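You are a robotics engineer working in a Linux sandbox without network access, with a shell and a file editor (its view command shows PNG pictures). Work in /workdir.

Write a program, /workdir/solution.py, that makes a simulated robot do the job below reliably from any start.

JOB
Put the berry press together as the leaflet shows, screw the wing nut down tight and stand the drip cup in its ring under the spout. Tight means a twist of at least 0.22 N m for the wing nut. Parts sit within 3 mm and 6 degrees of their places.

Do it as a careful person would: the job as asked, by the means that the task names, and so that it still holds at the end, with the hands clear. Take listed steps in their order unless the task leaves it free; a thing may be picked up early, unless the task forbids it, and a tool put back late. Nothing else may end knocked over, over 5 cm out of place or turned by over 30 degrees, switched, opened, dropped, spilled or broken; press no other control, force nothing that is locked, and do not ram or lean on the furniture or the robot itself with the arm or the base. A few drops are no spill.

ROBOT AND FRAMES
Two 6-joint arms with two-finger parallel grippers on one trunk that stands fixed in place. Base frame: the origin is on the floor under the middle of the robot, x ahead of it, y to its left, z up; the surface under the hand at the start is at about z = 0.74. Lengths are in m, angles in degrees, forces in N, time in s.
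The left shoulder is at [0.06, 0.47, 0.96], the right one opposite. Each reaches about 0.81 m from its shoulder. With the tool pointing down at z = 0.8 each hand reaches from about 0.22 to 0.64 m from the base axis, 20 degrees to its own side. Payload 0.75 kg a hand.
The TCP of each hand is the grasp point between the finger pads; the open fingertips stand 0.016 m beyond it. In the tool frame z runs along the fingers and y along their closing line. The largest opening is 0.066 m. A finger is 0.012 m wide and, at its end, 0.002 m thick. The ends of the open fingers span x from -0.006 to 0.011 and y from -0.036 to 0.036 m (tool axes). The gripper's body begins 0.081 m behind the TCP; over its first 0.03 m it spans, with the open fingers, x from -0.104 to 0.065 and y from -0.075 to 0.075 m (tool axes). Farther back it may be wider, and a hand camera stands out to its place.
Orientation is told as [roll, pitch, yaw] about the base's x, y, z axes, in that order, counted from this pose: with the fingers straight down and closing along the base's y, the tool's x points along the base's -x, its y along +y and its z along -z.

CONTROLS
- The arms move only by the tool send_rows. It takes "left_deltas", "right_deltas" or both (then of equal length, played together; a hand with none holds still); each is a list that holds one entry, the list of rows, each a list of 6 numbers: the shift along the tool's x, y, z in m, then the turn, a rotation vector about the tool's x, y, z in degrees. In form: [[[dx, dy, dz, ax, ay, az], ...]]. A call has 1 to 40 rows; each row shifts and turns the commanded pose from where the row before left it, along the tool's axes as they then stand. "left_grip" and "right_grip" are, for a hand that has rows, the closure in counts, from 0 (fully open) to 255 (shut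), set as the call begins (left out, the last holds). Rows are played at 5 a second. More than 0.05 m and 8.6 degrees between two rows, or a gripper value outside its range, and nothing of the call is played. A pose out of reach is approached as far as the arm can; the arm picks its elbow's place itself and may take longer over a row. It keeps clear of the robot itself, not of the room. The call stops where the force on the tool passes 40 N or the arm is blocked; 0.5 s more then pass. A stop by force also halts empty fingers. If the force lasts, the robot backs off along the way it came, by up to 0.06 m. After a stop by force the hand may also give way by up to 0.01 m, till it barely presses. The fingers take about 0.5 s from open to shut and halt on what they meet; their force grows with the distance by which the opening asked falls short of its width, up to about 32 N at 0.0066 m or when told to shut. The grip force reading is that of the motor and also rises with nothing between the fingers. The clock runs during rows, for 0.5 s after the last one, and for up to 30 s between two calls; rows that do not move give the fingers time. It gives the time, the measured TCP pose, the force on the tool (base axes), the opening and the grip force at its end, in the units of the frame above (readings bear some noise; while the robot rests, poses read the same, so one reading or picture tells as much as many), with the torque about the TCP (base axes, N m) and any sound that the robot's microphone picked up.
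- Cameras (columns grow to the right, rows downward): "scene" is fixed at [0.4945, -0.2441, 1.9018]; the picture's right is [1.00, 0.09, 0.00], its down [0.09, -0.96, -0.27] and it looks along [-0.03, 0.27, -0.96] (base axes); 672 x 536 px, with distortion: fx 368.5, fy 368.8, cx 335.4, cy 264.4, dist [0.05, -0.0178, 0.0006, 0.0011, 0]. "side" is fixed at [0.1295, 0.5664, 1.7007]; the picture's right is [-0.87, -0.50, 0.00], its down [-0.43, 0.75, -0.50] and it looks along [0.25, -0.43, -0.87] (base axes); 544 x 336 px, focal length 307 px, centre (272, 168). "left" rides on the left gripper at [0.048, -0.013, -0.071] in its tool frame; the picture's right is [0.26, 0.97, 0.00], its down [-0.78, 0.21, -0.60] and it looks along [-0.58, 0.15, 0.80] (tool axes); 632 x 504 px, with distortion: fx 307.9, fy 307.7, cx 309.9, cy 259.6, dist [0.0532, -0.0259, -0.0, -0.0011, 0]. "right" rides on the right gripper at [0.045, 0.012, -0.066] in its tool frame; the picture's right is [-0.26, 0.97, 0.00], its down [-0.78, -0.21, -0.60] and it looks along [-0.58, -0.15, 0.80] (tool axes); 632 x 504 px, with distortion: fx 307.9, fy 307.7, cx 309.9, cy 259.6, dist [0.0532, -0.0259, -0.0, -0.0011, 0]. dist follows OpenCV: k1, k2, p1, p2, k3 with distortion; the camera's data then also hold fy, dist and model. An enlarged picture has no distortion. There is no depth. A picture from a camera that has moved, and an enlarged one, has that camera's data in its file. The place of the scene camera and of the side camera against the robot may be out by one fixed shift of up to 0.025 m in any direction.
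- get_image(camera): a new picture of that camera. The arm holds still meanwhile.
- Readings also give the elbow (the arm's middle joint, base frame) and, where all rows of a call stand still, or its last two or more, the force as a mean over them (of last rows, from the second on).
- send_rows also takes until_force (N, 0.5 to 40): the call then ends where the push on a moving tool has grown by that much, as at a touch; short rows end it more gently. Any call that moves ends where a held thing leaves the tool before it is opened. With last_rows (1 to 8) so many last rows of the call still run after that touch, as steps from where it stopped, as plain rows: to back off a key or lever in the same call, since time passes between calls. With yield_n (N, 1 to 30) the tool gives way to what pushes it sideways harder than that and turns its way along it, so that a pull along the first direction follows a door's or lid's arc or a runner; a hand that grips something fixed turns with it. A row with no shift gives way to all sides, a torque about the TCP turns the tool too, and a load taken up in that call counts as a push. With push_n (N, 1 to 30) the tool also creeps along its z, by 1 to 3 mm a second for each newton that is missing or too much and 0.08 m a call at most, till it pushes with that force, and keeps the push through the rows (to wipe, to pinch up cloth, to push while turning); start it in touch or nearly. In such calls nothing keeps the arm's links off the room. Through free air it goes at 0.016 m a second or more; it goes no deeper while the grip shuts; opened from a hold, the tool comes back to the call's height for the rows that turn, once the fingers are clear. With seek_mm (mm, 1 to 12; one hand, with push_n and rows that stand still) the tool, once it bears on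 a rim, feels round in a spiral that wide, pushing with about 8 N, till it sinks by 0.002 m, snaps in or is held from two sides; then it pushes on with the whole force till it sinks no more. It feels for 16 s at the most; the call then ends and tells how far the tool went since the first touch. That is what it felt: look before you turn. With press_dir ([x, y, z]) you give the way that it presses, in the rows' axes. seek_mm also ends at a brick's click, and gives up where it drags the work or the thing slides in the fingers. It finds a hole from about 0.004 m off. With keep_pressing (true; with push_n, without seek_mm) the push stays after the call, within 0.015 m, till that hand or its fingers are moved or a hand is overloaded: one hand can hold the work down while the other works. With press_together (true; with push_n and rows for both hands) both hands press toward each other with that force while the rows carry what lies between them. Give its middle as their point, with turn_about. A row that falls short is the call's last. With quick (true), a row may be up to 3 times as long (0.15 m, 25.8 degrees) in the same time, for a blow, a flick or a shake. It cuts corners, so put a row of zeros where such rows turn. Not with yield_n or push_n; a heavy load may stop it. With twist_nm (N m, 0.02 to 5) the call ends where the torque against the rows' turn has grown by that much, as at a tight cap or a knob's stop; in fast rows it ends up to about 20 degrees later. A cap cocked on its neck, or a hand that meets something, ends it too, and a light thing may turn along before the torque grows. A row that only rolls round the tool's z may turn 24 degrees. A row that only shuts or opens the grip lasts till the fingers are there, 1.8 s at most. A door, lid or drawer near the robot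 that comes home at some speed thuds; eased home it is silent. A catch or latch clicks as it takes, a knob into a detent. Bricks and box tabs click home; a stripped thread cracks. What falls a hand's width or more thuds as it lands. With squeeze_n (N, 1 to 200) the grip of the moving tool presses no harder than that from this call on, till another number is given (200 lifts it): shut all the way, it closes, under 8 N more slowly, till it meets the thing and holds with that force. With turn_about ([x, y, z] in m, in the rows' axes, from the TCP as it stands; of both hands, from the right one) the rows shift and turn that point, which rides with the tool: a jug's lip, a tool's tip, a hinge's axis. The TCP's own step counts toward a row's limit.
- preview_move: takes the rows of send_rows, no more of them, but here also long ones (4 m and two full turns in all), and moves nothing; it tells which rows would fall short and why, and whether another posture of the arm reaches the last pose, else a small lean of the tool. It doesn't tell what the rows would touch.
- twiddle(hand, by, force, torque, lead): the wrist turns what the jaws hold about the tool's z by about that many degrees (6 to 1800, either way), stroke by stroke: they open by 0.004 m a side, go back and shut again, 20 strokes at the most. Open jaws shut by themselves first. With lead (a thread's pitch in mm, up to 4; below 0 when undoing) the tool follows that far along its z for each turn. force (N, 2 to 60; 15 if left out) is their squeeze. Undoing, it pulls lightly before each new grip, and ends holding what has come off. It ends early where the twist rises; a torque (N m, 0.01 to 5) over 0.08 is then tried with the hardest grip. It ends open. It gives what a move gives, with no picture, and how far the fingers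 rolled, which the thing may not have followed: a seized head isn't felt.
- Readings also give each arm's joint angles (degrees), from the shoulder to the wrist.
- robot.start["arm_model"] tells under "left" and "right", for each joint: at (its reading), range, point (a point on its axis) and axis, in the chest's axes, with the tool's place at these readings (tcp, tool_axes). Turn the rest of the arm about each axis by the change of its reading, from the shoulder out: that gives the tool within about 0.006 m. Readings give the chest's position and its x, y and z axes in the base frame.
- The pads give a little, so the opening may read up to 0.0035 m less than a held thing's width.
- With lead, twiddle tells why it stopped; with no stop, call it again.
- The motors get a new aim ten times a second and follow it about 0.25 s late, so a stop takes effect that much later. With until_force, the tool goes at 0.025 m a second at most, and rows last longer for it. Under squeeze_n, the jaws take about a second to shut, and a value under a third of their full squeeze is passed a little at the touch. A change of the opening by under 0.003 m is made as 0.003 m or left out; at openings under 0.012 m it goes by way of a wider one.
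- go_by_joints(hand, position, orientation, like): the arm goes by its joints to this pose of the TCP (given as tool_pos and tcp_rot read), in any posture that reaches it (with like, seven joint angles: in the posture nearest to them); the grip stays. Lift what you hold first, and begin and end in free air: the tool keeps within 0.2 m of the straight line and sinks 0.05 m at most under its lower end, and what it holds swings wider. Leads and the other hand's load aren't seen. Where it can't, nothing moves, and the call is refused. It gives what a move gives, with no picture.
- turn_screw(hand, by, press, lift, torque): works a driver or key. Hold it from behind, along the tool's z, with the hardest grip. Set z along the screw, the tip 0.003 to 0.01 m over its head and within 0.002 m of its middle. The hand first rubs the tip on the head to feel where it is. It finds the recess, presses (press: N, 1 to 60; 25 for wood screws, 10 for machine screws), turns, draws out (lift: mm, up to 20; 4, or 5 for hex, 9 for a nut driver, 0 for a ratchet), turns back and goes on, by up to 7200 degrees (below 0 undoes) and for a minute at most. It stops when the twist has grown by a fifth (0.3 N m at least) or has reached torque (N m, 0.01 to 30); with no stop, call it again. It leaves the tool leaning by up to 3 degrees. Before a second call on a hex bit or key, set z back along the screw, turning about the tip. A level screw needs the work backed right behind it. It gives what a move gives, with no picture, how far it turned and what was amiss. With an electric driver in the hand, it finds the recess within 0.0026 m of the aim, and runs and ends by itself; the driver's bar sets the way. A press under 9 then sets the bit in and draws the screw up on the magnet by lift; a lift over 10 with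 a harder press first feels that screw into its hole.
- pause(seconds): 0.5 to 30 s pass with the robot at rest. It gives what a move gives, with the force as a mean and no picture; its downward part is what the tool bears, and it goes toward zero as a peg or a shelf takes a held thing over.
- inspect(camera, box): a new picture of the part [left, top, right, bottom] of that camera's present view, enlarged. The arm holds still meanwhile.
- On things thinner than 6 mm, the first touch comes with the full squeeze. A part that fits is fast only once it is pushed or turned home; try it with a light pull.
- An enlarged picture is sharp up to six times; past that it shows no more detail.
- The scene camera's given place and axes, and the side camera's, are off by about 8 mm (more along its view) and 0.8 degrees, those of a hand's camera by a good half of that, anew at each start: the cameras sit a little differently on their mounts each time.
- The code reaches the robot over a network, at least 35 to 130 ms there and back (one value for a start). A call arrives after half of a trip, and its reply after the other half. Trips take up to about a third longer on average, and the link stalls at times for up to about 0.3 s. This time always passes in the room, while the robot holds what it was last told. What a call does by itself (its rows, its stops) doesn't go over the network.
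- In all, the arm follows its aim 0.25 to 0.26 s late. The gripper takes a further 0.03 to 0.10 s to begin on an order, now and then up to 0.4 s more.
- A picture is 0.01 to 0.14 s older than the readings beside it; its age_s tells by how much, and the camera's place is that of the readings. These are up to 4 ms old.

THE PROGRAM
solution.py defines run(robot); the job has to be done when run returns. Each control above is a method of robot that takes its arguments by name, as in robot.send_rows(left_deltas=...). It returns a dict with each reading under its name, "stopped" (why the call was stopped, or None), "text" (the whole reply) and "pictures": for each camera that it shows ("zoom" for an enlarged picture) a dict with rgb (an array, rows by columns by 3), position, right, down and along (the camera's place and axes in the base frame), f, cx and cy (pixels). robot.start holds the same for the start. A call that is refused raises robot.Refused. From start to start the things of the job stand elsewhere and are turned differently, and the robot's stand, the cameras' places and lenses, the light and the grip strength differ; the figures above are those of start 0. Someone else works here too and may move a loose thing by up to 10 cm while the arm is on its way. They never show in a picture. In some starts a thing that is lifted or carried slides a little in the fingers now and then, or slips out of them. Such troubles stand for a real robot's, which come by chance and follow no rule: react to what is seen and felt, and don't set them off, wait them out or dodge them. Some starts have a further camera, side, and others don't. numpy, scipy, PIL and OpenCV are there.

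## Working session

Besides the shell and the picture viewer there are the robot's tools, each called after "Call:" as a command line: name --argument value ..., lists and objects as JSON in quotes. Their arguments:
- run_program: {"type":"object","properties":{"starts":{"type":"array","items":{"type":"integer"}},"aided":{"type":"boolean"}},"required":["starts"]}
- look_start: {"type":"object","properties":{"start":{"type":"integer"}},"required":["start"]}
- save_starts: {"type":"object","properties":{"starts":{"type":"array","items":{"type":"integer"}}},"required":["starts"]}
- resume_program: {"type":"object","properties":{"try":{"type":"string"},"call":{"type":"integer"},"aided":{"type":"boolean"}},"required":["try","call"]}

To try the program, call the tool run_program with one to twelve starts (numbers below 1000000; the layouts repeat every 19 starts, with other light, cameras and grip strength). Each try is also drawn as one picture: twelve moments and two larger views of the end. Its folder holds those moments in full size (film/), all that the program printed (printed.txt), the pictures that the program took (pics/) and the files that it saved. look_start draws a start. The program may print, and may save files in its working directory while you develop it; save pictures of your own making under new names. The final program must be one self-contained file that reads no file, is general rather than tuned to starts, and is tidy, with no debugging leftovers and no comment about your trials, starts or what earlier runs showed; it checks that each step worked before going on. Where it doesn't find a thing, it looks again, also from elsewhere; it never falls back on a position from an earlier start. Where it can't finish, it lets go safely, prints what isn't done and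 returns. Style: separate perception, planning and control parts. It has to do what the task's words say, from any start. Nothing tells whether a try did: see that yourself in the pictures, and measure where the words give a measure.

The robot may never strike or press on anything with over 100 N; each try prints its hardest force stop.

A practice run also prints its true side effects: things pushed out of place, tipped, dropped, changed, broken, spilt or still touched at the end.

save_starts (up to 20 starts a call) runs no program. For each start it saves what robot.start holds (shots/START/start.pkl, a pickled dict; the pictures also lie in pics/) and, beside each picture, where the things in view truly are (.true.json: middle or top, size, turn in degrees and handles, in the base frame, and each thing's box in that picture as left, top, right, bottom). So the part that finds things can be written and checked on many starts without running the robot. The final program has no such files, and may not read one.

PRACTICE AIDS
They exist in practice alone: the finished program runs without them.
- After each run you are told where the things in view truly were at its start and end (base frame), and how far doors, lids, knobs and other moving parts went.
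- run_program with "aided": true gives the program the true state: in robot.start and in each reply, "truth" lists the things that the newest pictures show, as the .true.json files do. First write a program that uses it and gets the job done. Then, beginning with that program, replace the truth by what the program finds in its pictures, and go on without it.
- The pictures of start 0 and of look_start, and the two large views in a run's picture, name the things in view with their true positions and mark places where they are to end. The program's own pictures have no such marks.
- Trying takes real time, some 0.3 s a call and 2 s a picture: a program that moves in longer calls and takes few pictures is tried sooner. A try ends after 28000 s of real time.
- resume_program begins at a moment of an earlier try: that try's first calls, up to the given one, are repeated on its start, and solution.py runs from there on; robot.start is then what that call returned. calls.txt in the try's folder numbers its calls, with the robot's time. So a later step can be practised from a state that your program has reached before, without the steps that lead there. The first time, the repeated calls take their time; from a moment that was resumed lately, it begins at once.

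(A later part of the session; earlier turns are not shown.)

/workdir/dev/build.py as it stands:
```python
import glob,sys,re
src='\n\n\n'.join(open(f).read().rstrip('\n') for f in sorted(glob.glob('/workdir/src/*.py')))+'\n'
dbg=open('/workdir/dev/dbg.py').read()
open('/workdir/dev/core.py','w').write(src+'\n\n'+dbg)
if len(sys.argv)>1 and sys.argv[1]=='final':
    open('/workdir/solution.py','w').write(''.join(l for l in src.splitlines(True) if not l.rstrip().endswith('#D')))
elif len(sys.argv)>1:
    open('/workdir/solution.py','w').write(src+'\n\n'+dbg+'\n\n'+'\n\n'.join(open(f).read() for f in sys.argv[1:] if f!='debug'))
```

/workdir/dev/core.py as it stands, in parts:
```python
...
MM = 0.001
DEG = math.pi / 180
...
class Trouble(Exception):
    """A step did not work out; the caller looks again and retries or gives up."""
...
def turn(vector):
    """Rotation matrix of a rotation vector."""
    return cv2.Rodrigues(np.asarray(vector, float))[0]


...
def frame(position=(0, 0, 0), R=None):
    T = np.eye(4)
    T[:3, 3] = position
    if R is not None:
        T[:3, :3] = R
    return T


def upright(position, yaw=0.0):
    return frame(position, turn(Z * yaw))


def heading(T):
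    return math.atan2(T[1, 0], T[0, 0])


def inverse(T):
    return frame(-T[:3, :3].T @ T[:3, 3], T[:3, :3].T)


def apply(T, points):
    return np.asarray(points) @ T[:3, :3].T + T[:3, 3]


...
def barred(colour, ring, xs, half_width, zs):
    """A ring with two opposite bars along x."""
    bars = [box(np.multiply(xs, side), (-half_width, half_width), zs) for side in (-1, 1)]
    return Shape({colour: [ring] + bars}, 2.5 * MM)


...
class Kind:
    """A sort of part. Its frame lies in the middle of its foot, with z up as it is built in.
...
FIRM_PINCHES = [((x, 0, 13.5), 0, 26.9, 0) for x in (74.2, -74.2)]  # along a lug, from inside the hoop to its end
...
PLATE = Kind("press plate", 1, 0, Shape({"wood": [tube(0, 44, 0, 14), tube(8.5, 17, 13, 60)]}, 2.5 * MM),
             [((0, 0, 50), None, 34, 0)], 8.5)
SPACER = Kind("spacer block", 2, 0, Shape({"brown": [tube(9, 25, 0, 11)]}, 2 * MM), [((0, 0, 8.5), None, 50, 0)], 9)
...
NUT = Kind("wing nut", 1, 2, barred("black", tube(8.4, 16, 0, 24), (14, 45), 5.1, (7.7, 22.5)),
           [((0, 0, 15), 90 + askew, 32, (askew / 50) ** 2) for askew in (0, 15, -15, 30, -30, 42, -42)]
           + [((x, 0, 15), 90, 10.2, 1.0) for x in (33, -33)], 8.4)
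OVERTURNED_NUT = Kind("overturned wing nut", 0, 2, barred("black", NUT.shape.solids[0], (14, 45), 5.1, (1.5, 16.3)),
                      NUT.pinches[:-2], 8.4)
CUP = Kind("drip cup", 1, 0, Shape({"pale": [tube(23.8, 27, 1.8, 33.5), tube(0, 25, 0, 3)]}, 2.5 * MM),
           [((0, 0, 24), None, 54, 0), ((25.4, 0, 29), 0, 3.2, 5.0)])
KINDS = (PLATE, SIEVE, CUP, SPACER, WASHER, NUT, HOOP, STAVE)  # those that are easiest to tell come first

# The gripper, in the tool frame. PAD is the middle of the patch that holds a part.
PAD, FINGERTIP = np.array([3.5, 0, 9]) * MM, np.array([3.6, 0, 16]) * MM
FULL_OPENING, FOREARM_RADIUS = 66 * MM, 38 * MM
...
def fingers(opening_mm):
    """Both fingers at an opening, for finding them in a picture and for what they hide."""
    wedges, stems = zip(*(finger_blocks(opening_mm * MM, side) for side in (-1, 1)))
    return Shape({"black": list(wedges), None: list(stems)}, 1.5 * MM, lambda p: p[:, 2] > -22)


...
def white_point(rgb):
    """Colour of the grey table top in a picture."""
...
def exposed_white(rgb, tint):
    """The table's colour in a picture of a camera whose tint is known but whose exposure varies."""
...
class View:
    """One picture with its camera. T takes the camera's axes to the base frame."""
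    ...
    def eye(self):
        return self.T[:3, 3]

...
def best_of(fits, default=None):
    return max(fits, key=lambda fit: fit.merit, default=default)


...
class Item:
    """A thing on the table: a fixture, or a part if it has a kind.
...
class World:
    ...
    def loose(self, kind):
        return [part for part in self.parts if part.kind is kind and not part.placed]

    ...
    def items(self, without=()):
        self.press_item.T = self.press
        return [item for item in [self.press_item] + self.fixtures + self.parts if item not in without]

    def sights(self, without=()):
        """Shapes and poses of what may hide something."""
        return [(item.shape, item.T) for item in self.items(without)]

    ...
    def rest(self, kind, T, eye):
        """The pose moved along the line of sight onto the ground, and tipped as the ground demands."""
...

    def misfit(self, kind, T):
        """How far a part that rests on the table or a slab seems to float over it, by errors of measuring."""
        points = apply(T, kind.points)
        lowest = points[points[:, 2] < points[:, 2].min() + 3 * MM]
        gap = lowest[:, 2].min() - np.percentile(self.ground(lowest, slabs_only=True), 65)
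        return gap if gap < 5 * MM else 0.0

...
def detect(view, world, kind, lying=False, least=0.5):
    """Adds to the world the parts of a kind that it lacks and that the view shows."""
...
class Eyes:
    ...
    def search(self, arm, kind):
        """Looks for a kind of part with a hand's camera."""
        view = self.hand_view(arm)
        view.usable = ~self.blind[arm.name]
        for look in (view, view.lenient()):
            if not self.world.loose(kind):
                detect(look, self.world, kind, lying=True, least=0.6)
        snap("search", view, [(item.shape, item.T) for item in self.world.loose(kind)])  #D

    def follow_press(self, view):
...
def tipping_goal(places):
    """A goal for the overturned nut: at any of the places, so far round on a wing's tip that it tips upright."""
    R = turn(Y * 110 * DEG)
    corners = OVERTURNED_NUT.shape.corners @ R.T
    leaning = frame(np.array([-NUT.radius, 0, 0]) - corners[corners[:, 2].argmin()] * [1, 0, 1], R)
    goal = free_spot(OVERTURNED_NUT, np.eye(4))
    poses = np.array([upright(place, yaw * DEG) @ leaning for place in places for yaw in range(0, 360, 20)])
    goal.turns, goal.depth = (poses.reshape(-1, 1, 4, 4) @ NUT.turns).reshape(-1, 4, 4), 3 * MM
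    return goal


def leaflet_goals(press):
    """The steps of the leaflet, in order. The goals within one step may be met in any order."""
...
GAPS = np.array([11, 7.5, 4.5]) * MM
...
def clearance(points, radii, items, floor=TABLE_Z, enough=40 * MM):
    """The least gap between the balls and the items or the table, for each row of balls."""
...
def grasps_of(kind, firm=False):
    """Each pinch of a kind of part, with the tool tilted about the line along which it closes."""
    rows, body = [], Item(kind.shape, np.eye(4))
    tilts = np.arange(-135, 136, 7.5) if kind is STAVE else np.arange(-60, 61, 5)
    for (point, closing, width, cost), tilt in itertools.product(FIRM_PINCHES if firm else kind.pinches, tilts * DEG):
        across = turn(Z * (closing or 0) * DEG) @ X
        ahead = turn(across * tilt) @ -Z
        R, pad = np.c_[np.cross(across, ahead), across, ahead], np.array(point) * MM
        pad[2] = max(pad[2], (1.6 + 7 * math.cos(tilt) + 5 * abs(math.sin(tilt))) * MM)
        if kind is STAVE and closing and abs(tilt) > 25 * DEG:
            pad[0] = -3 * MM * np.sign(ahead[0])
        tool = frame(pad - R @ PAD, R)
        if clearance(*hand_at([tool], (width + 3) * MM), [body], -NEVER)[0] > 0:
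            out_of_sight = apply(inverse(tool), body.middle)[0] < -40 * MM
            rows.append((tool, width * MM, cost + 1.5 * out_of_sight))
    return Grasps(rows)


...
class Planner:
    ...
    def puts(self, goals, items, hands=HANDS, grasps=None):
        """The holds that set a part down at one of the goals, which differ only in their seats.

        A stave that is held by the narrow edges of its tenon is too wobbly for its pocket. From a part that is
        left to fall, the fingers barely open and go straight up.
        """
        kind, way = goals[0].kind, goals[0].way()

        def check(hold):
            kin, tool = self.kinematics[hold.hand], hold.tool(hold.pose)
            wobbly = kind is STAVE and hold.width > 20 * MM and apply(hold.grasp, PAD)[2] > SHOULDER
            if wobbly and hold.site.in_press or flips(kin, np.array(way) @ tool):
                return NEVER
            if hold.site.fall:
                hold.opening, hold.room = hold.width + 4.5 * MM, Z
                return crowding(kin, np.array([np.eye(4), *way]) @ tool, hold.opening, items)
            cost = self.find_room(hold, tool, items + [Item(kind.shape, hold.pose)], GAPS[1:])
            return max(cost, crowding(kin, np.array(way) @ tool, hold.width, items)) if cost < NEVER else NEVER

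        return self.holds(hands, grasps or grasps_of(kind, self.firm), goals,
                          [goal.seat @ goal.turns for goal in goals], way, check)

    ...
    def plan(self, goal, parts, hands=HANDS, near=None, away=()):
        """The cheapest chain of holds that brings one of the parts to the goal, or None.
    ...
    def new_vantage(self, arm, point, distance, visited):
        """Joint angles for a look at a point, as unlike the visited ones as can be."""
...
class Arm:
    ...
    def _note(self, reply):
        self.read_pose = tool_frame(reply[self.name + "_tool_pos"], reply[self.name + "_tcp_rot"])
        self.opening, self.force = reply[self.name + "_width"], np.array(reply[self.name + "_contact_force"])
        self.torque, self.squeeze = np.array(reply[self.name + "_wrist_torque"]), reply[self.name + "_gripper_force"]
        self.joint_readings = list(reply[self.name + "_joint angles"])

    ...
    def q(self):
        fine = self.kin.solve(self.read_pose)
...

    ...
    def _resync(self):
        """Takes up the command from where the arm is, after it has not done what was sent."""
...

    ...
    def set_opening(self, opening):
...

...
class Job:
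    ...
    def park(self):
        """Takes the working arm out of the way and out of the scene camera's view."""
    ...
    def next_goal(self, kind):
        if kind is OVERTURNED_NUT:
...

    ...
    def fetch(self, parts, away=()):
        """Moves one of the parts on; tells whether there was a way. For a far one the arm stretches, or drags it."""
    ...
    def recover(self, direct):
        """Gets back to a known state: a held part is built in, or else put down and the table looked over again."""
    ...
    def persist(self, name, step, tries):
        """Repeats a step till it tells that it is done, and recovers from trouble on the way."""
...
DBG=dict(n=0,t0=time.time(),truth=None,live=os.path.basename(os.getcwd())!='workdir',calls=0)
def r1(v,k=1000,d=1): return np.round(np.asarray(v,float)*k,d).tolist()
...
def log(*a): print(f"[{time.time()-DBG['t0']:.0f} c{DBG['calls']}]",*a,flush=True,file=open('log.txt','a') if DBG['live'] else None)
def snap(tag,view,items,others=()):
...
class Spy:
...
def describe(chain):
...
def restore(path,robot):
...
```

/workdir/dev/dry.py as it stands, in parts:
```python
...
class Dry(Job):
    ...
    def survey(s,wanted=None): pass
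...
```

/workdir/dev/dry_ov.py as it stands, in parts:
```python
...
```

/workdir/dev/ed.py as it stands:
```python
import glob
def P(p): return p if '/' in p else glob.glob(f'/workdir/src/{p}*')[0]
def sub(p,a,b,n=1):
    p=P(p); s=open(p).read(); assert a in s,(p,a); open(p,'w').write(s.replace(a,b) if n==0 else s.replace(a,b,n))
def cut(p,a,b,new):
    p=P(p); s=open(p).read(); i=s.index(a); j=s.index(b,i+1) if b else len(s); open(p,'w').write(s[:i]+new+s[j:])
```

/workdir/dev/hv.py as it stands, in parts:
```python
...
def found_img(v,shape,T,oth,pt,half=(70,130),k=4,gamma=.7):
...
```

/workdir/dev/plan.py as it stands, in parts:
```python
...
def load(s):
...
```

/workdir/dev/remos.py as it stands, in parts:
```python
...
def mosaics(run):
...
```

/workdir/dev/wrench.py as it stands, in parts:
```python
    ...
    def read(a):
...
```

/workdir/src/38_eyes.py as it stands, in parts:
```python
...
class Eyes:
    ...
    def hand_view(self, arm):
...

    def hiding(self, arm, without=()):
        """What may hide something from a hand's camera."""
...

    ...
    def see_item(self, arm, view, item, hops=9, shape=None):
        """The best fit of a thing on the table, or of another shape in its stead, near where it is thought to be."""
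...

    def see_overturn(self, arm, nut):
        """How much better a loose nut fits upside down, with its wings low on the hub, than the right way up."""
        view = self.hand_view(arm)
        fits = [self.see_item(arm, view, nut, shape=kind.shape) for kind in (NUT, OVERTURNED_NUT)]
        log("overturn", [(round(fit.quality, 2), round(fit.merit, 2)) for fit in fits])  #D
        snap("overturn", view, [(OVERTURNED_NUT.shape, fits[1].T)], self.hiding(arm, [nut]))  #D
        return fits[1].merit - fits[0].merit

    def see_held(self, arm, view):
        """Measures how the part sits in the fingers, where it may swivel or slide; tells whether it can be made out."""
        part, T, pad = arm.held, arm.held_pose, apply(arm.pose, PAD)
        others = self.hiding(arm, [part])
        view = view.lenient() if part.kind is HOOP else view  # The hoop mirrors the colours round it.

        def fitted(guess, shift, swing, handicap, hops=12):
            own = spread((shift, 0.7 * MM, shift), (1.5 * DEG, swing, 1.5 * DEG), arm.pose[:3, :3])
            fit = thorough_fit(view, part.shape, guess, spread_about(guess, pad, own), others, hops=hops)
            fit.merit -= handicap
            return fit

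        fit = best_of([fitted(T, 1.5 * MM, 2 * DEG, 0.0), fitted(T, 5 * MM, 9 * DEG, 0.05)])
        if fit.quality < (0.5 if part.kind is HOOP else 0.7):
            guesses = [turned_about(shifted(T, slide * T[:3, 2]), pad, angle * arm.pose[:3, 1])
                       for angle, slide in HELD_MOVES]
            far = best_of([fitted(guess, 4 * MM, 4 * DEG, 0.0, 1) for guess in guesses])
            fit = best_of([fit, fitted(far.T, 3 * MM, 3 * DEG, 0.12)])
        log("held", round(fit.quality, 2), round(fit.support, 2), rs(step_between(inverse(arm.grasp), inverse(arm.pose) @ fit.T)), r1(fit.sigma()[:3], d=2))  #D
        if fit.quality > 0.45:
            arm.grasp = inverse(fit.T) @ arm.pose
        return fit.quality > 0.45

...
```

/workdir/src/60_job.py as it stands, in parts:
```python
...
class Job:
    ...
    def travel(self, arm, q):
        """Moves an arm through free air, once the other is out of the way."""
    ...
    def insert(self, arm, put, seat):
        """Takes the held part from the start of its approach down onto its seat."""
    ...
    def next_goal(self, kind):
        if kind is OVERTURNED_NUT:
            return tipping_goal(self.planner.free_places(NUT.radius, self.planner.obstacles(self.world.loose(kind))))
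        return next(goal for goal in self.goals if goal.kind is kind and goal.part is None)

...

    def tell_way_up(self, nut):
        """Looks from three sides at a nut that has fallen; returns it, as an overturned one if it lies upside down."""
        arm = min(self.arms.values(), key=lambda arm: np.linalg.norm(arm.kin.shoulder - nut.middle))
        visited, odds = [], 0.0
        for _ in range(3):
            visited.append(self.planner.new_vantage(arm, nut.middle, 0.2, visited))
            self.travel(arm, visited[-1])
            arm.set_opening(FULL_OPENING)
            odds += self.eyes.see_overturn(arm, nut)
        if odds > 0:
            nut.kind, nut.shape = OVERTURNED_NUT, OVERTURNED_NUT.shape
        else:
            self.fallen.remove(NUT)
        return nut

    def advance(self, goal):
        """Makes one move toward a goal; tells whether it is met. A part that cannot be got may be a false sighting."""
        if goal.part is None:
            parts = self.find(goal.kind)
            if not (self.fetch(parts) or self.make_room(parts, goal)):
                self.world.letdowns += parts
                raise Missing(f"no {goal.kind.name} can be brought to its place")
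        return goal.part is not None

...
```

View /tmp/v.jpg

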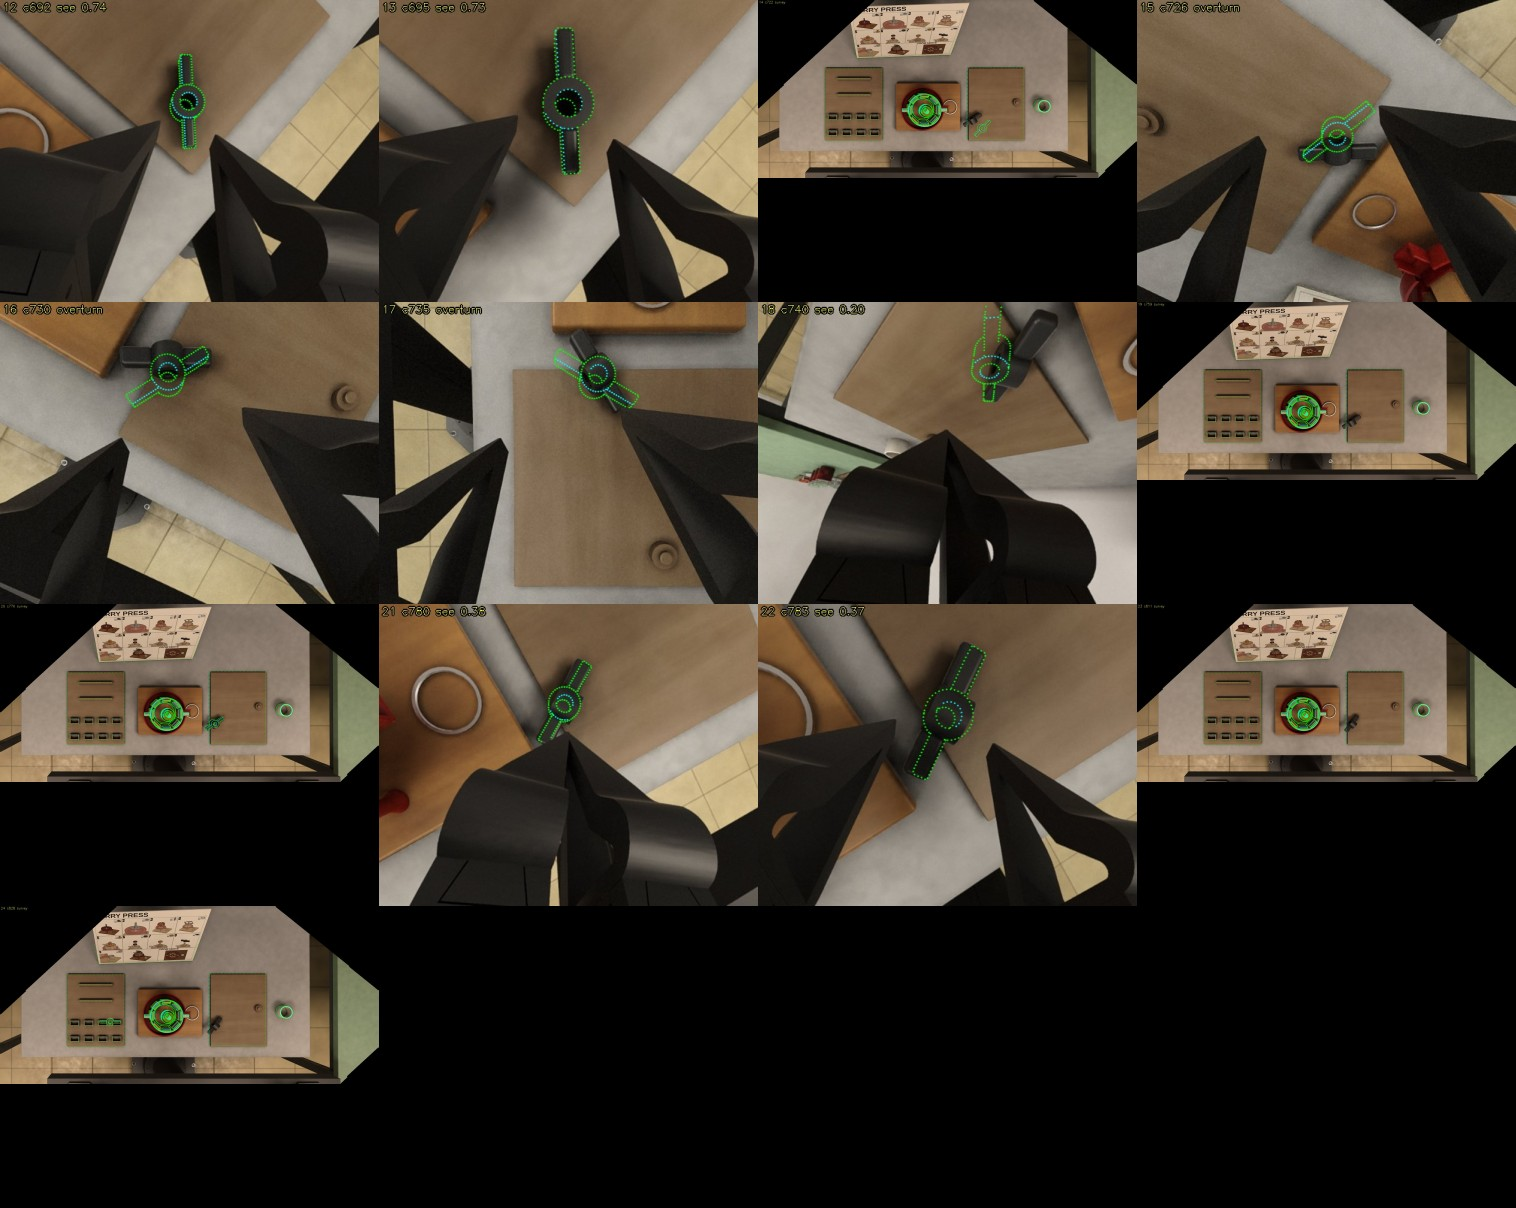

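```bash
cd /workdir; export OMP_NUM_THREADS=1; rm -rf src_073; cp -r src src_073; sed -i 's/OVERTURNED_NUT/FALLEN_NUT/g' src/*.py dev/dry_ov.py; cat > /tmp/e3.py <<'EOF'
import sys; sys.path.insert(0,'dev')
from ed import *
sub('20','''           + [((x, 0, 15), 90, 10.2, 1.0) for x in (33, -33)], 8.4)
FALLEN_NUT = Kind("overturned wing nut", 0, 2, barred("black", NUT.shape.solids[0], (14, 45), 5.1, (1.5, 16.3)),
                      NUT.pinches[:-2], 8.4)
''','''           + [((x, 0, 15), 90, 10.2, 1.0) for x in (33, -33)], 8.4, leans=(90 * X,))
''')
sub('20','''
# The gripper, in the tool frame.''','''
# A nut that does not stand the right way up is reckoned in the frame that it has when upside down.
# On its side, it can be pinched by the flat faces of its hub.
FALLEN_NUT = Kind("fallen wing nut", 0, 2, barred("black", NUT.shape.solids[0], (14, 45), 5.1, (1.5, 16.3)),
                  NUT.pinches[:-2], 8.4)
UPSIDE_DOWN, ON_SIDE = frame(NUT.height * Z, turn(X * 180 * DEG)), frame(16 * MM * Z, turn(X * 90 * DEG))
SIDE_PINCHES = [((0, -12, 25), closing, 24, 0) for closing in (90, 270)]

# The gripper, in the tool frame.''')
sub('42','''    rows, body = [], Item(kind.shape, np.eye(4))
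''','''    rows, body = [], Item(kind.shape, np.eye(4))
    pinches = [(np.eye(4), *pinch) for pinch in (FIRM_PINCHES if firm else kind.pinches)]
    pinches += [(ON_SIDE, *pinch) for pinch in SIDE_PINCHES if kind is FALLEN_NUT]
''')
sub('42','''    for (point, closing, width, cost), tilt in itertools.product(FIRM_PINCHES if firm else kind.pinches, tilts * DEG):''','''    for (stance, point, closing, width, cost), tilt in itertools.product(pinches, tilts * DEG):''')
sub('42','''        tool = frame(pad - R @ PAD, R)
''','''        tool = inverse(stance) @ frame(pad - R @ PAD, R)
''')
sub('42','''        left to fall, the fingers barely open and go straight up.
        """
        kind, way = goals[0].kind, goals[0].way()
''','''        left to slide down, the fingers barely open and go straight up; for one that is to tip over, they open wide.
        """
        kind, way = goals[0].kind, goals[0].way()
        gaps = 2 * GAPS if kind is FALLEN_NUT else GAPS[1:]
''')
sub('42','''items + [Item(kind.shape, hold.pose)], GAPS[1:])''','''items + [Item(kind.shape, hold.pose)], gaps)''')
sub('40','"""A goal for the overturned nut:','"""A goal for the fallen nut:')
a=open('src/38_eyes.py').read(); i=a.index('    def see_overturn'); j=a.index('    def see_held')
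open('src/38_eyes.py','w').write(a[:i]+'''    def see_fallen(self, arm, nut):
        """Finds a nut afresh, however it lies. Returns how much better it fits with its wings low on the hub, or None."""
        view = self.hand_view(arm)
        view.usable = ~self.blind[arm.name]
        self.world.parts.remove(nut)
        detect(view, self.world, NUT, lying=True)
        found = self.world.loose(NUT)
        self.world.parts = [part for part in self.world.parts if part not in found] + [nut]
        log("fallen", [(round(part.merit, 2), r1(part.T[:3, 2], 1, 2), r1(part.middle)) for part in found])  #D
        if not found:
            return None
        nut.T = found[0].T
        fits = [self.see_item(arm, view, nut, shape=kind.shape) for kind in (NUT, FALLEN_NUT)]
        log("overturn", [(round(fit.quality, 2), round(fit.merit, 2)) for fit in fits])  #D
        snap("overturn", view, [(NUT.shape, fits[0].T)], self.hiding(arm, [nut]))  #D
        return fits[1].merit - fits[0].merit

'''+a[j:])
a=open('src/60_job.py').read(); i=a.index('    def tell_way_up'); j=a.index('    def advance')
open('src/60_job.py','w').write(a[:i]+'''    def tell_way_up(self, nut):
        """Looks from three sides at a nut that has fallen; returns it, as a fallen one unless it stands upright."""
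        arm = min(self.arms.values(), key=lambda arm: np.linalg.norm(arm.kin.shoulder - nut.middle))
        visited, odds = [], []
        for _ in range(3):
            visited.append(self.planner.new_vantage(arm, nut.middle, 0.2, visited))
            self.travel(arm, visited[-1])
            arm.set_opening(FULL_OPENING)
            odds.append(self.eyes.see_fallen(arm, nut))
        if not any(odds):
            self.world.letdowns.append(nut)
            raise Trouble("the wing nut is not where it was")
        on_side = nut.T[2, 2] < 0.7
        if on_side or sum(filter(None, odds)) > 0:
            nut.kind, nut.shape, nut.T = FALLEN_NUT, FALLEN_NUT.shape, nut.T @ UPSIDE_DOWN if on_side else nut.T
        else:
            self.fallen.remove(NUT)
        return nut

'''+a[j:])
EOF
python3 /tmp/e3.py; python3 dev/build.py; ls runs/073_start86 | grep -E "^(k07|ck0)"; ls runs/073_start86/pics | sed -n 1,400p | tr '\n' ' ' | cut -c1-1500; cat dev/remos.py
```

```text
ck0621_ready.pkl
ck0643_thrust_washer.pkl
ck0679_None.pkl
k0740_part.pkl
k0780_part.pkl
k0783_part.pkl
1000_zoom.json 1000_zoom.png 1001_zoom.json 1001_zoom.png 1002_zoom.json 1002_zoom.png 1003_zoom.json 1003_zoom.png 1004_zoom.json 1004_zoom.png 1005_zoom.json 1005_zoom.png 1006_zoom.json 1006_zoom.png 1007_zoom.json 1007_zoom.png 1008_zoom.json 1008_zoom.png 1009_zoom.json 1009_zoom.png 1010_zoom.json 1010_zoom.png 1011_zoom.json 1011_zoom.png 1012_zoom.json 1012_zoom.png 1013_zoom.json 1013_zoom.png 1014_zoom.json 1014_zoom.png 1015_scene.json 1015_scene.png 1016_zoom.json 1016_zoom.png 1017_zoom.json 1017_zoom.png 1018_zoom.json 1018_zoom.png 1019_zoom.json 1019_zoom.png 1020_zoom.json 1020_zoom.png 1021_zoom.json 1021_zoom.png 1022_zoom.json 1022_zoom.png 1023_zoom.json 1023_zoom.png 1024_zoom.json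 1024_zoom.png 1025_zoom.json 1025_zoom.png 1026_zoom.json 1026_zoom.png 1027_zoom.json 1027_zoom.png 1028_zoom.json 1028_zoom.png 1029_zoom.json 1029_zoom.png 1030_zoom.json 1030_zoom.png 1031_zoom.json 1031_zoom.png 1034_left.json 1034_left.png 1037_scene.json 1037_scene.png 1038_zoom.json 1038_zoom.png 1039_zoom.json 1039_zoom.png 1040_zoom.json 1040_zoom.png 1041_zoom.json 1041_zoom.png 1042_zoom.json 1042_zoom.png 1043_zoom.json 1043_zoom.png 1044_zoom.json 1044_zoom.png 1045_zoom.json 1045_zoom.png 1046_zoom.json 1046_zoom.png 1047_zoom.json 1047_zoom.png 1048_zoom.json 1048_zoom.png 1049_zoom.json 1049_zoom.png 1050_zoom.json 1050_zoom.png 1051_zoom.json 1051_zoom.png 1052_zoom.json 1052_zoom.png 1053_zoom.json 1053_zoom.png 1054_scene.json 1054_scene.png 1055_zoom.json 
# rebuilds the overhead pictures of a run from its saved pictures
import sys,glob,json; sys.path.insert(0,'dev')
from det import *
def pic(f):
    d=json.load(open(f[:-3]+'json')); d['rgb']=cv2.imread(f)[:,:,::-1].copy()
    for k in ('position','right','down','along'): d[k]=np.array(d[k])
    return d
def mosaics(run):
    fs=sorted(glob.glob(glob.glob(f'runs/{run}*')[0]+'/pics/*.png'),key=lambda f:int(os.path.basename(f).split('_')[0]))
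    for i,f in enumerate(fs):
        if f.endswith('scene.png') and not os.path.basename(f).startswith('000_'):
            t=list(itertools.takewhile(lambda g:g.endswith('zoom.png'),fs[i+1:]))
            yield f,(lambda f=f,t=t:overhead_picture(pic(f),[pic(g) for g in t]))
```

```bash
cd /workdir; export OMP_NUM_THREADS=1; cat > dev/side1.py <<'EOF'
import sys,glob; sys.path.insert(0,'dev')
import core, __main__
from core import *; from viz import *; from hv import found_img; from remos import mosaics
core.log=lambda *a:print(*a)
job,ex=restore('runs/073_start86/ck0679_None.pkl',None); w=job.world; nut=w.loose(NUT)[0]; ims=[]
arm=job.arms['left']; job.arms['right'].held=None
w.parts.remove(nut)
f,mk=[m for m in mosaics('073') if int(os.path.basename(m[0]).split('_')[0])>700][0]
p=mk(); v=View(p,white_point(p["rgb"][250:750, 400:1700])); v.T=w.calibration.scene
t=time.time(); detect(v,w,NUT,lying=True); print(f,time.time()-t,[(round(q.merit,2),r1(q.middle),r1(q.T[:3,2],1,2),r1(q.T[:3,0],1,2)) for q in w.loose(NUT)])
nut=w.loose(NUT)[0]; ims.append(found_img(v,NUT.shape,nut.T,[],nut.middle,(55,55),6))
for f in sorted(glob.glob('runs/073_start86/k07*_part.pkl')):
    k=pickle.load(open(f,'rb')); v=View(dict(k['pic'],rgb=k['raw']),exposed_white(k['raw'],k['tint']),k['VT'])
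    job.eyes.hand_view=lambda arm:v; job.eyes.hiding=lambda arm,without=():[(fingers(round(k['opening']/MM)),k['pose'])]+w.sights(without)
    t=time.time(); print(f,job.eyes.see_fallen(arm,nut),time.time()-t,r1(nut.T[:3,0],1,2)); ims.append(found_img(v,NUT.shape,nut.T,[],nut.middle,(110,110),3))
cv2.imwrite('/tmp/v.jpg',np.vstack([np.hstack(ims[:2]),np.hstack(ims[2:])]))
nut.kind,nut.shape,nut.T=FALLEN_NUT,FALLEN_NUT.shape,nut.T@UPSIDE_DOWN
print(len(grasps_of(FALLEN_NUT).tools)); t=time.time(); c=job.planner.plan(job.next_goal(FALLEN_NUT),[nut]); print(c and describe(c),time.time()-t)
EOF
timeout 400 python3 dev/side1.py 2>&1 | tail -30
```

```text
runs/073_start86/pics/760_scene.png 11.460469722747803 [(np.float64(0.73), [387.4, -110.1, 763.0], [0.84, 0.54, 0.01], [-0.54, 0.84, 0.04])]
fallen [(np.float64(0.76), [0.69, 0.71, -0.14], [894.6, -718.8, 755.2])]
overturn [(0.0, 0.0), (0.0, 0.0)]
runs/073_start86/k0740_part.pkl 0.0 18.26793599128723 [-0.7, 0.7, 0.14]
fallen []
runs/073_start86/k0780_part.pkl None 2.4359822273254395 [-0.7, 0.7, 0.14]
Traceback (most recent call last):
  File "/workdir/dev/side1.py", line 15, in <module>
    t=time.time(); print(f,job.eyes.see_fallen(arm,nut),time.time()-t,r1(nut.T[:3,0],1,2)); ims.append(found_img(v,NUT.shape,nut.T,[],nut.middle,(110,110),3))
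                                                                                                       ~~~~~~~~~^^^^^^^^^^^^^^^^^^^^^^^^^^^^^^^^^^^^^^^^^^^^^
  File "/workdir/dev/hv.py", line 10, in found_img
    c=Contour(v,shape,T,oth); off,w=c.candidates(v,4); f=np.minimum((w*(abs(off)<1.2)).max(1)/.4,1)
                                    ~~~~~~~~~~~~^^^^^
  File "/workdir/dev/core.py", line 764, in candidates
    rgb = sum(view.sample(view.rgb, line + side * across) for side in (-1, 0, 1)) / 3
          ~~~^^^^^^^^^^^^^^^^^^^^^^^^^^^^^^^^^^^^^^^^^^^^^^^^^^^^^^^^^^^^^^^^^^^^
  File "/workdir/dev/core.py", line 764, in <genexpr>
    rgb = sum(view.sample(view.rgb, line + side * across) for side in (-1, 0, 1)) / 3
              ~~~~~~~~~~~^^^^^^^^^^^^^^^^^^^^^^^^^^^^^^^^
  File "/workdir/dev/core.py", line 654, in sample
    return cv2.remap(image, np.float32(pixels), None, cv2.INTER_LINEAR, borderMode=cv2.BORDER_REPLICATE)
           ~~~~~~~~~^^^^^^^^^^^^^^^^^^^^^^^^^^^^^^^^^^^^^^^^^^^^^^^^^^^^^^^^^^^^^^^^^^^^^^^^^^^^^^^^^^^^
cv2.error: OpenCV(4.12.0) /io/opencv/modules/imgproc/src/imgwarp.cpp:1703: error: (-215:Assertion failed) !_map1.empty() in function 'remap'
```

View /tmp/v.jpg

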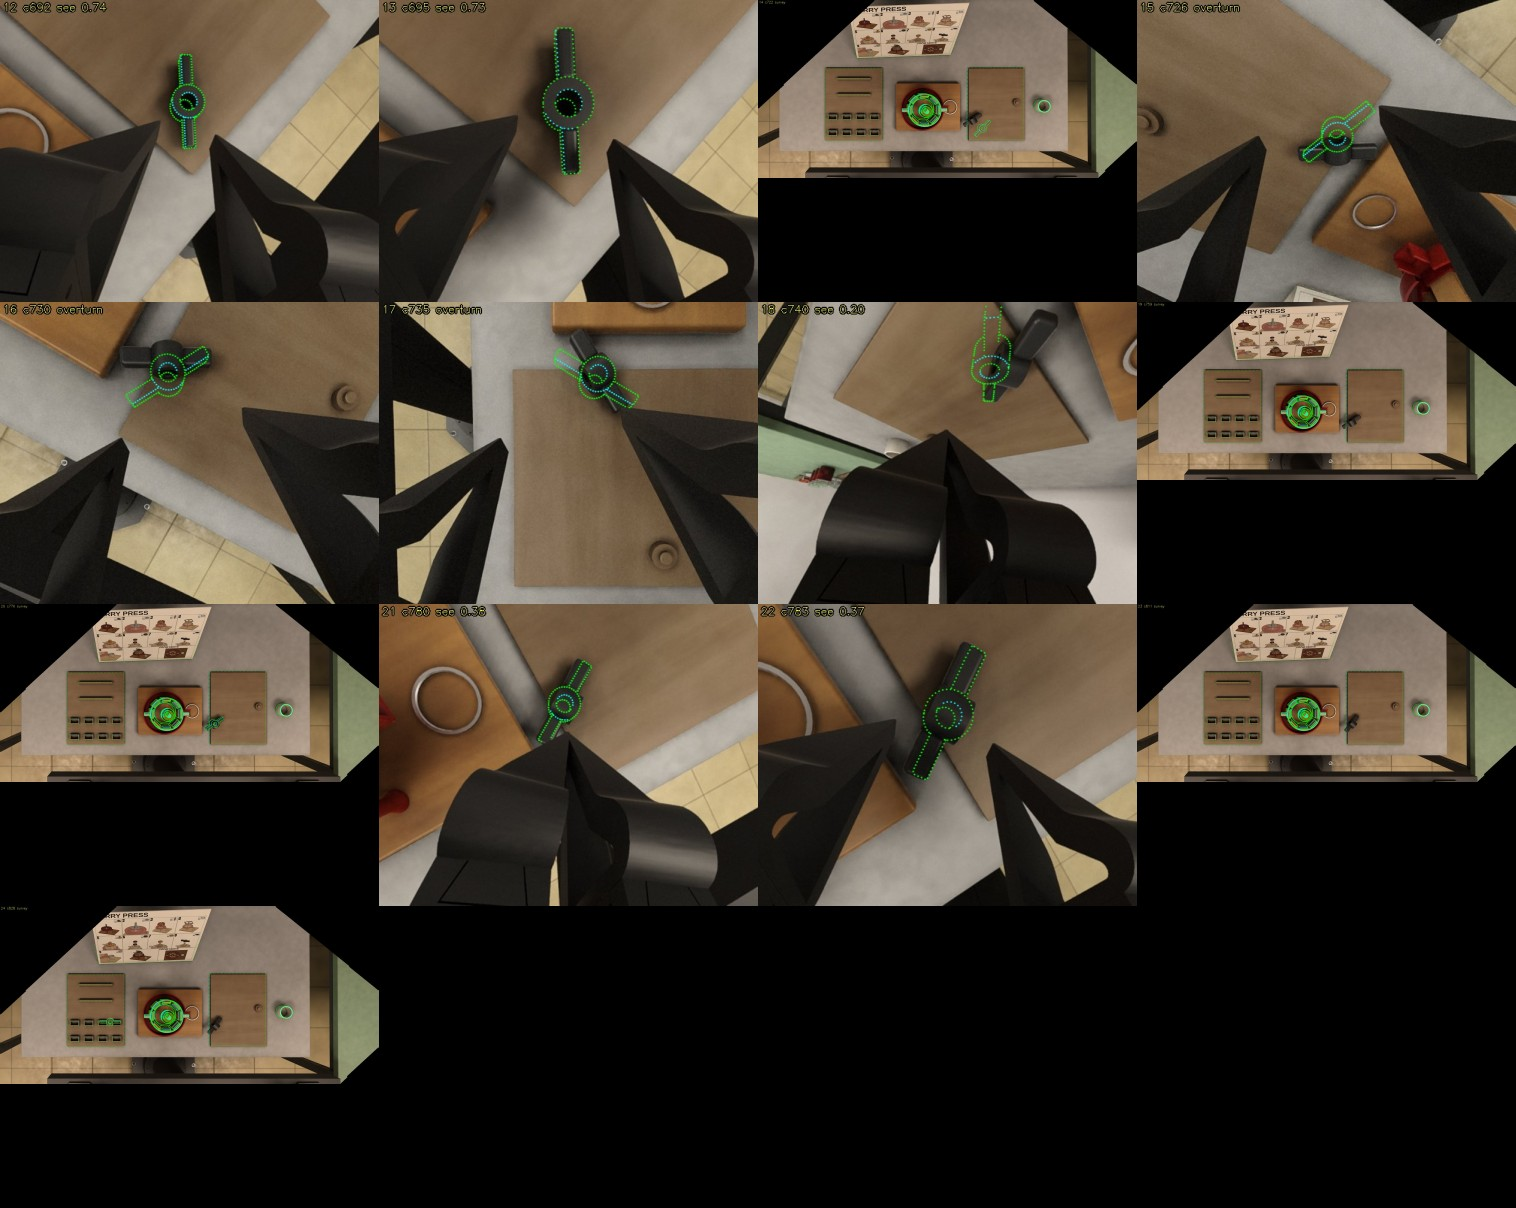

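```bash
cd /workdir; export OMP_NUM_THREADS=1; cp src_071/38_eyes.py src/38_eyes.py; cat > /tmp/e4.py <<'EOF'
import sys; sys.path.insert(0,'dev')
from ed import *
sub('20','UPSIDE_DOWN, ON_SIDE = frame(NUT.height * Z, turn(X * 180 * DEG)), frame(16 * MM * Z, turn(X * 90 * DEG))','ON_SIDE = frame(16 * MM * Z, turn(X * 90 * DEG))')
sub('36','''    def misfit(self, kind, T):''','''    def ways_up(self, nut):
        """The nut as it would lie in its place upright, upside down, and on either side."""
        ways = []
        for kind, roll in ((NUT, 0), (FALLEN_NUT, 0), (FALLEN_NUT, 90), (FALLEN_NUT, -90)):
            R = turn(Z * heading(nut.T)) @ turn(X * roll * DEG)
            ways.append(Item(kind.shape, self.rest(kind, frame(nut.middle - R @ kind.shape.middle, R), 9 * Z), kind))
        return ways

    def misfit(self, kind, T):''')
a=open('src/60_job.py').read(); i=a.index('    def tell_way_up'); j=a.index('    def advance')
open('src/60_job.py','w').write(a[:i]+'''    def tell_way_up(self, nut):
        """Looks from three sides at a nut that has fallen; returns it as it lies."""
        arm = min(self.arms.values(), key=lambda arm: np.linalg.norm(arm.kin.shoulder - nut.middle))
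        ways, visited, merits = self.world.ways_up(nut), [], []
        self.world.parts.remove(nut)
        for _ in range(3):
            visited.append(self.planner.new_vantage(arm, nut.middle, 0.2, visited))
            self.travel(arm, visited[-1])
            arm.set_opening(FULL_OPENING)
            view = self.eyes.hand_view(arm)
            merits.append([self.eyes.see_item(arm, view, way).merit for way in ways])
            log("ways", r1(merits[-1], 1, 2))  #D
            snap("ways", view, [])  #D
        if np.max(merits) < 0.55:
            self.world.letdowns.append(nut)
            raise Trouble("the wing nut is not where it was")
        nut = ways[np.sum(merits, axis=0).argmax()]
        self.world.parts.append(nut)
        self.fallen.discard(nut.kind)
        return nut

'''+a[j:])
EOF
python3 /tmp/e4.py; python3 dev/build.py
python3 - <<'EOF'
a=open('dev/side1.py').read()
i=a.index("    t=time.time(); print(f,job.eyes.see_fallen"); j=a.index("cv2.imwrite")
a=a[:i]+"""    t=time.time(); fits=[job.eyes.see_item(arm,v,way) for way in ways]; print(f,[round(q.merit,2) for q in fits],time.time()-t); b=best_of(fits); ims.append(found_img(v,ways[fits.index(b)].shape,b.T,[],nut.middle,(110,110),3))
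"""+a[j:]
a=a.replace("for f in sorted(glob.glob('runs/073","ways=w.ways_up(nut); w.parts.remove(nut)\nfor f in sorted(glob.glob('runs/073")
a=a.replace("nut.kind,nut.shape,nut.T=FALLEN_NUT,FALLEN_NUT.shape,nut.T@UPSIDE_DOWN","nut=ways[fits.index(b)]; w.parts.append(nut)")
open('dev/side1.py','w').write(a)
EOF
timeout 400 python3 dev/side1.py 2>&1 | tail -30
```

```text
runs/073_start86/pics/760_scene.png 11.687578678131104 [(np.float64(0.73), [387.4, -110.1, 763.0], [0.84, 0.54, 0.01], [-0.54, 0.84, 0.04])]
runs/073_start86/k0740_part.pkl [np.float64(0.43), np.float64(0.43), np.float64(0.58), np.float64(0.75)] 2.548293113708496
runs/073_start86/k0780_part.pkl [np.float64(0.48), np.float64(0.41), np.float64(0.65), np.float64(0.86)] 2.760141611099243
runs/073_start86/k0783_part.pkl [np.float64(0.44), np.float64(0.45), np.float64(0.56), np.float64(0.83)] 2.6898481845855713
207
at[39,-11]:r 0.4 w24z12 t-29 o46 > spot[0,0]:r 1.0 w24z12 t53 o66 0.3990170955657959
```

View /tmp/v.jpg

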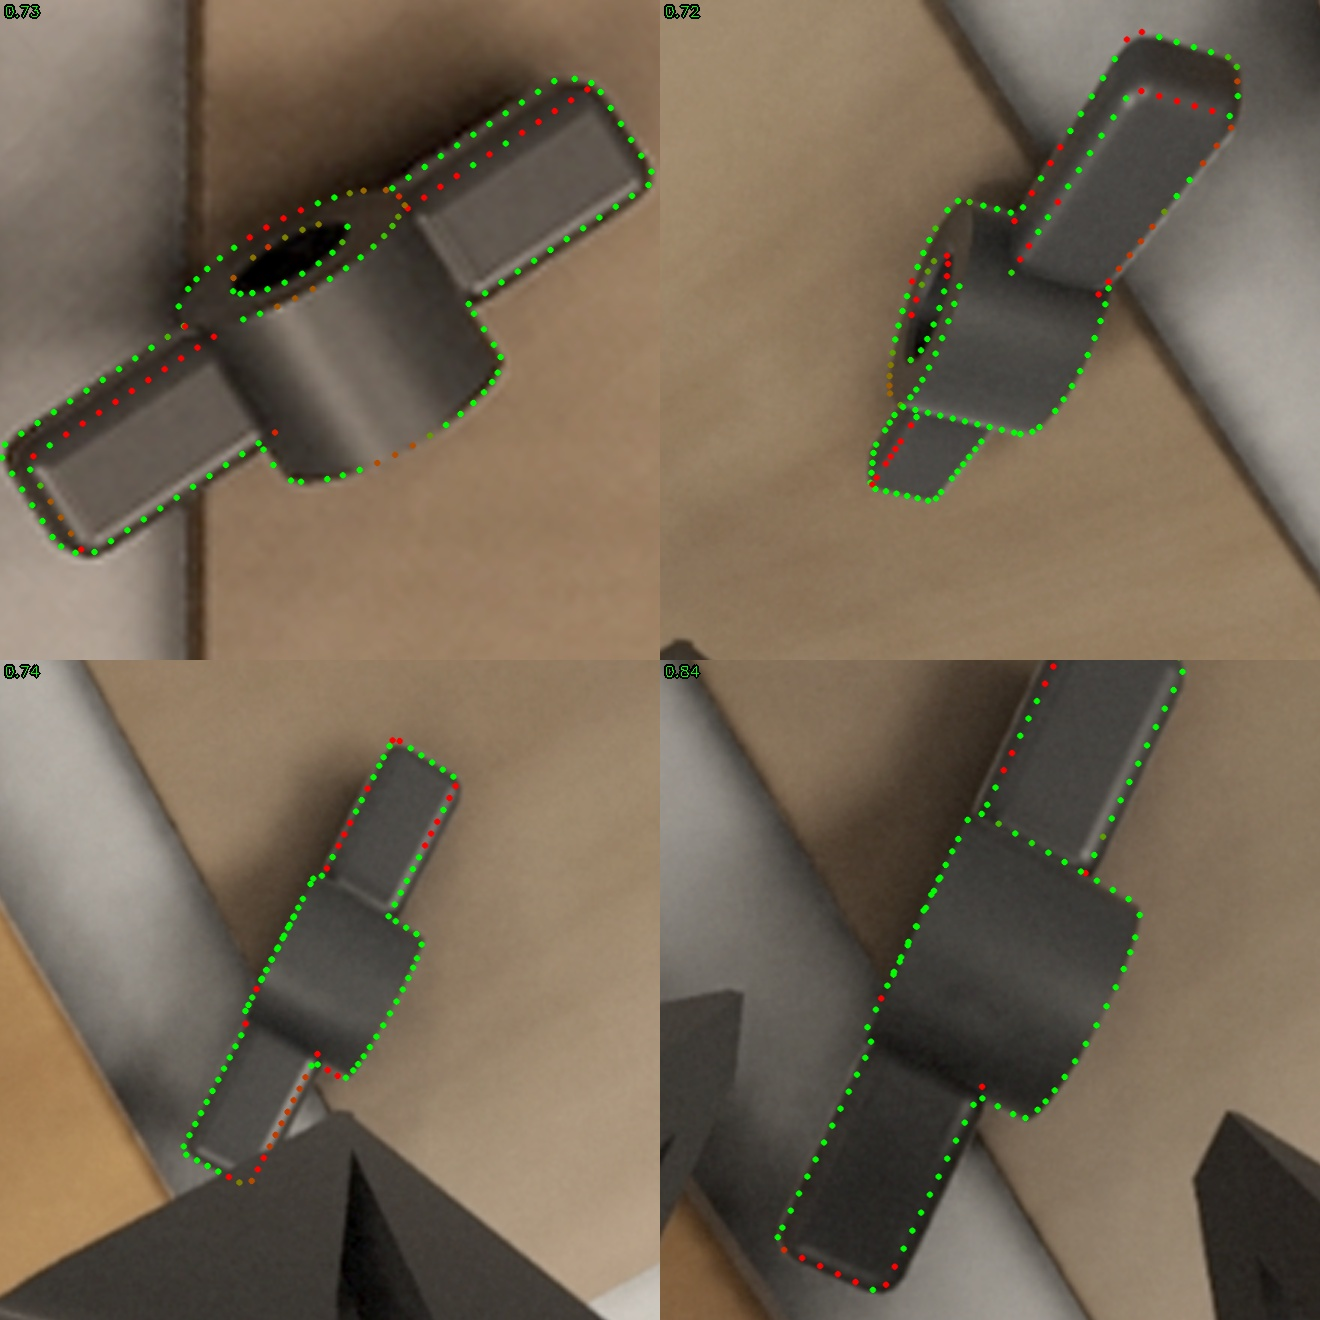

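```bash
cd /workdir; export OMP_NUM_THREADS=1; cat > /tmp/e5.py <<'EOF'
import sys; sys.path.insert(0,'dev')
from ed import *
sub('60','''        if not self.world.loose(kind):
            self.survey(kind)
        for arm, point''','''        if not self.world.loose(kind):
            self.fallen.add(kind)
            self.survey(kind)
        for arm, point''')
sub('20','''             [((0, 0, 50), None, 34, 0)], 8.5)''','''             [((0, 0, 50), None, 34, 0)], 8.5, leans=(120 * Y,))''')
sub('20','''((25.4, 0, 29), 0, 3.2, 5.0)])''','''((25.4, 0, 29), 0, 3.2, 5.0)], leans=(90 * Y,))''')
EOF
python3 /tmp/e5.py
cat > dev/e_side.py <<'EOF'
import traceback
def run(robot):
    DBG['keep']=True
    job,ex=restore('/workdir/runs/073_start86/ck0679_None.pkl',Spy(robot))
    DBG['calls']=701
    put=ex['put']; arm=job.arms[put.hand]; nut=arm.held; nut.T,arm.held=put.pose,None
    for a in job.arms.values(): a._note(robot.start); a._resync(); a.adrift=False
    arm=job.active=job.arms['left']; arm.adrift=True; arm.held=nut; arm.take=put
    goal=job.next_goal(NUT)
    try:
        job.recover(False); job.persist(goal.name, functools.partial(job.advance, goal), 6); job.park()
    except Exception: log(traceback.format_exc()); print('EXC')
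EOF
python3 dev/build.py dev/e_side.py
cat > dev/dry_side.py <<'EOF'
import sys; sys.path.insert(0,'dev')
from dry import *
for s in eval(sys.argv[1]):
  for kind,lean in ((NUT,90*X),(CUP,90*Y),(PLATE,120*Y)):
    w=load(s%19); j=Dry(w,9); r=np.random.default_rng(s)
    j.goals=[g for step in leaflet_goals(w.press) for g in step]
    for g in j.goals:
        if g.kind is kind: break
        p=w.loose(g.kind)[0]; p.T=g.seat; p.placed=True; g.part=p
    nut=w.loose(kind)[0]
    if kind is NUT: nut.kind,nut.shape=FALLEN_NUT,FALLEN_NUT.shape
    for _ in range(60):
        R=turn(Z*r.uniform(0,6.28))@turn(lean*DEG)
        T=w.rest(nut.kind,frame(nut.middle+np.r_[r.uniform(-.05,.05,2),0]-R@nut.shape.middle,R),9*Z)
        p=apply(T,nut.kind.points); p[:,2]=np.maximum(p[:,2],p[:,2].min()+.004)
        if clearance(p,0.,w.items([nut]))>.001: nut.T=T; break
    t=time.time(); res='??'
    for k in range(5):
        if not j.fetch([nut]): res='NO WAY'; break
        if nut.placed or kind is NUT and nut.T[2,2]<-.2: res='ok'; break
    print(s,kind.name,res,k+1,r1(T[:2,3],100,0),f'{time.time()-t:.0f}s',flush=True)
EOF
(timeout 500 python3 dev/dry_side.py "range(0,19)" > /tmp/p1 2>&1 &) ; (timeout 560 python3 dev/dry.py "range(0,19)" 4.5 > /tmp/p2 2>&1 &) 
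```

```text
(no output)
```

Call:
resume_program --try "073_start86" --call 701

```text
start 86: the program ran to its end; ended at 1468 s after 71 calls; force stops 1, the hardest at 40 N; side effects: none; picture: runs/074_start86/film.png
truly, at the start (base frame, m): sieve disc middle [0.348, -0.162, 0.759], turned -90.0 degrees; basket stave middle [0.365, 0.586, 0.747], turned -109.0 degrees; basket stave middle [0.501, 0.243, 0.759], turned -90.0 degrees; basket stave middle [0.365, 0.4, 0.787], turned -1.0 degrees; basket stave middle [0.281, 0.581, 0.779], turned -170.0 degrees; basket stave middle [0.356, 0.45, 0.787], turned -179.0 degrees; basket stave middle [0.435, 0.531, 0.787], turned -29.0 degrees; basket stave middle [0.366, 0.293, 0.787], turned -142.0 degrees; basket stave middle [0.658, 0.304, 0.771], turned 174.0 degrees; steel hoop middle [0.528, 0.412, 0.765], turned -90.0 degrees; press plate middle [0.348, -0.285, 0.778], turned -90.0 degrees; spacer block middle [0.675, -0.144, 0.745], turned 108.0 degrees; spacer block middle [0.458, -0.232, 0.753], turned -90.0 degrees; thrust washer middle [0.458, -0.31, 0.76], turned -90.0 degrees; drip cup middle [0.443, -0.421, 0.757], turned 138.0 degrees; wing nut middle [0.545, -0.401, 0.752], turned -141.0 degrees
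truly, at the end (base frame, m): basket stave middle [0.383, 0.12, 0.853], turned 0.0 degrees; basket stave middle [0.438, 0.065, 0.853], turned 90.0 degrees; basket stave middle [0.493, 0.12, 0.853], turned -180.0 degrees; basket stave middle [0.399, 0.081, 0.853], turned -135.0 degrees; basket stave middle [0.399, 0.159, 0.853], turned -45.0 degrees; basket stave middle [0.477, 0.081, 0.853], turned 135.0 degrees; basket stave middle [0.477, 0.158, 0.853], turned 45.0 degrees; basket stave middle [0.438, 0.175, 0.853], turned 90.0 degrees; steel hoop middle [0.438, 0.119, 0.881], turned 91.0 degrees; press plate middle [0.439, 0.119, 0.866], turned 109.0 degrees; spacer block middle [0.439, 0.12, 0.912], turned -175.0 degrees; spacer block middle [0.438, 0.119, 0.901], turned 44.0 degrees; thrust washer middle [0.458, -0.365, 0.748], turned 60.0 degrees; drip cup middle [0.443, -0.421, 0.757], turned 138.0 degrees; wing nut middle [0.438, 0.12, 0.95], turned -31.0 degrees
```

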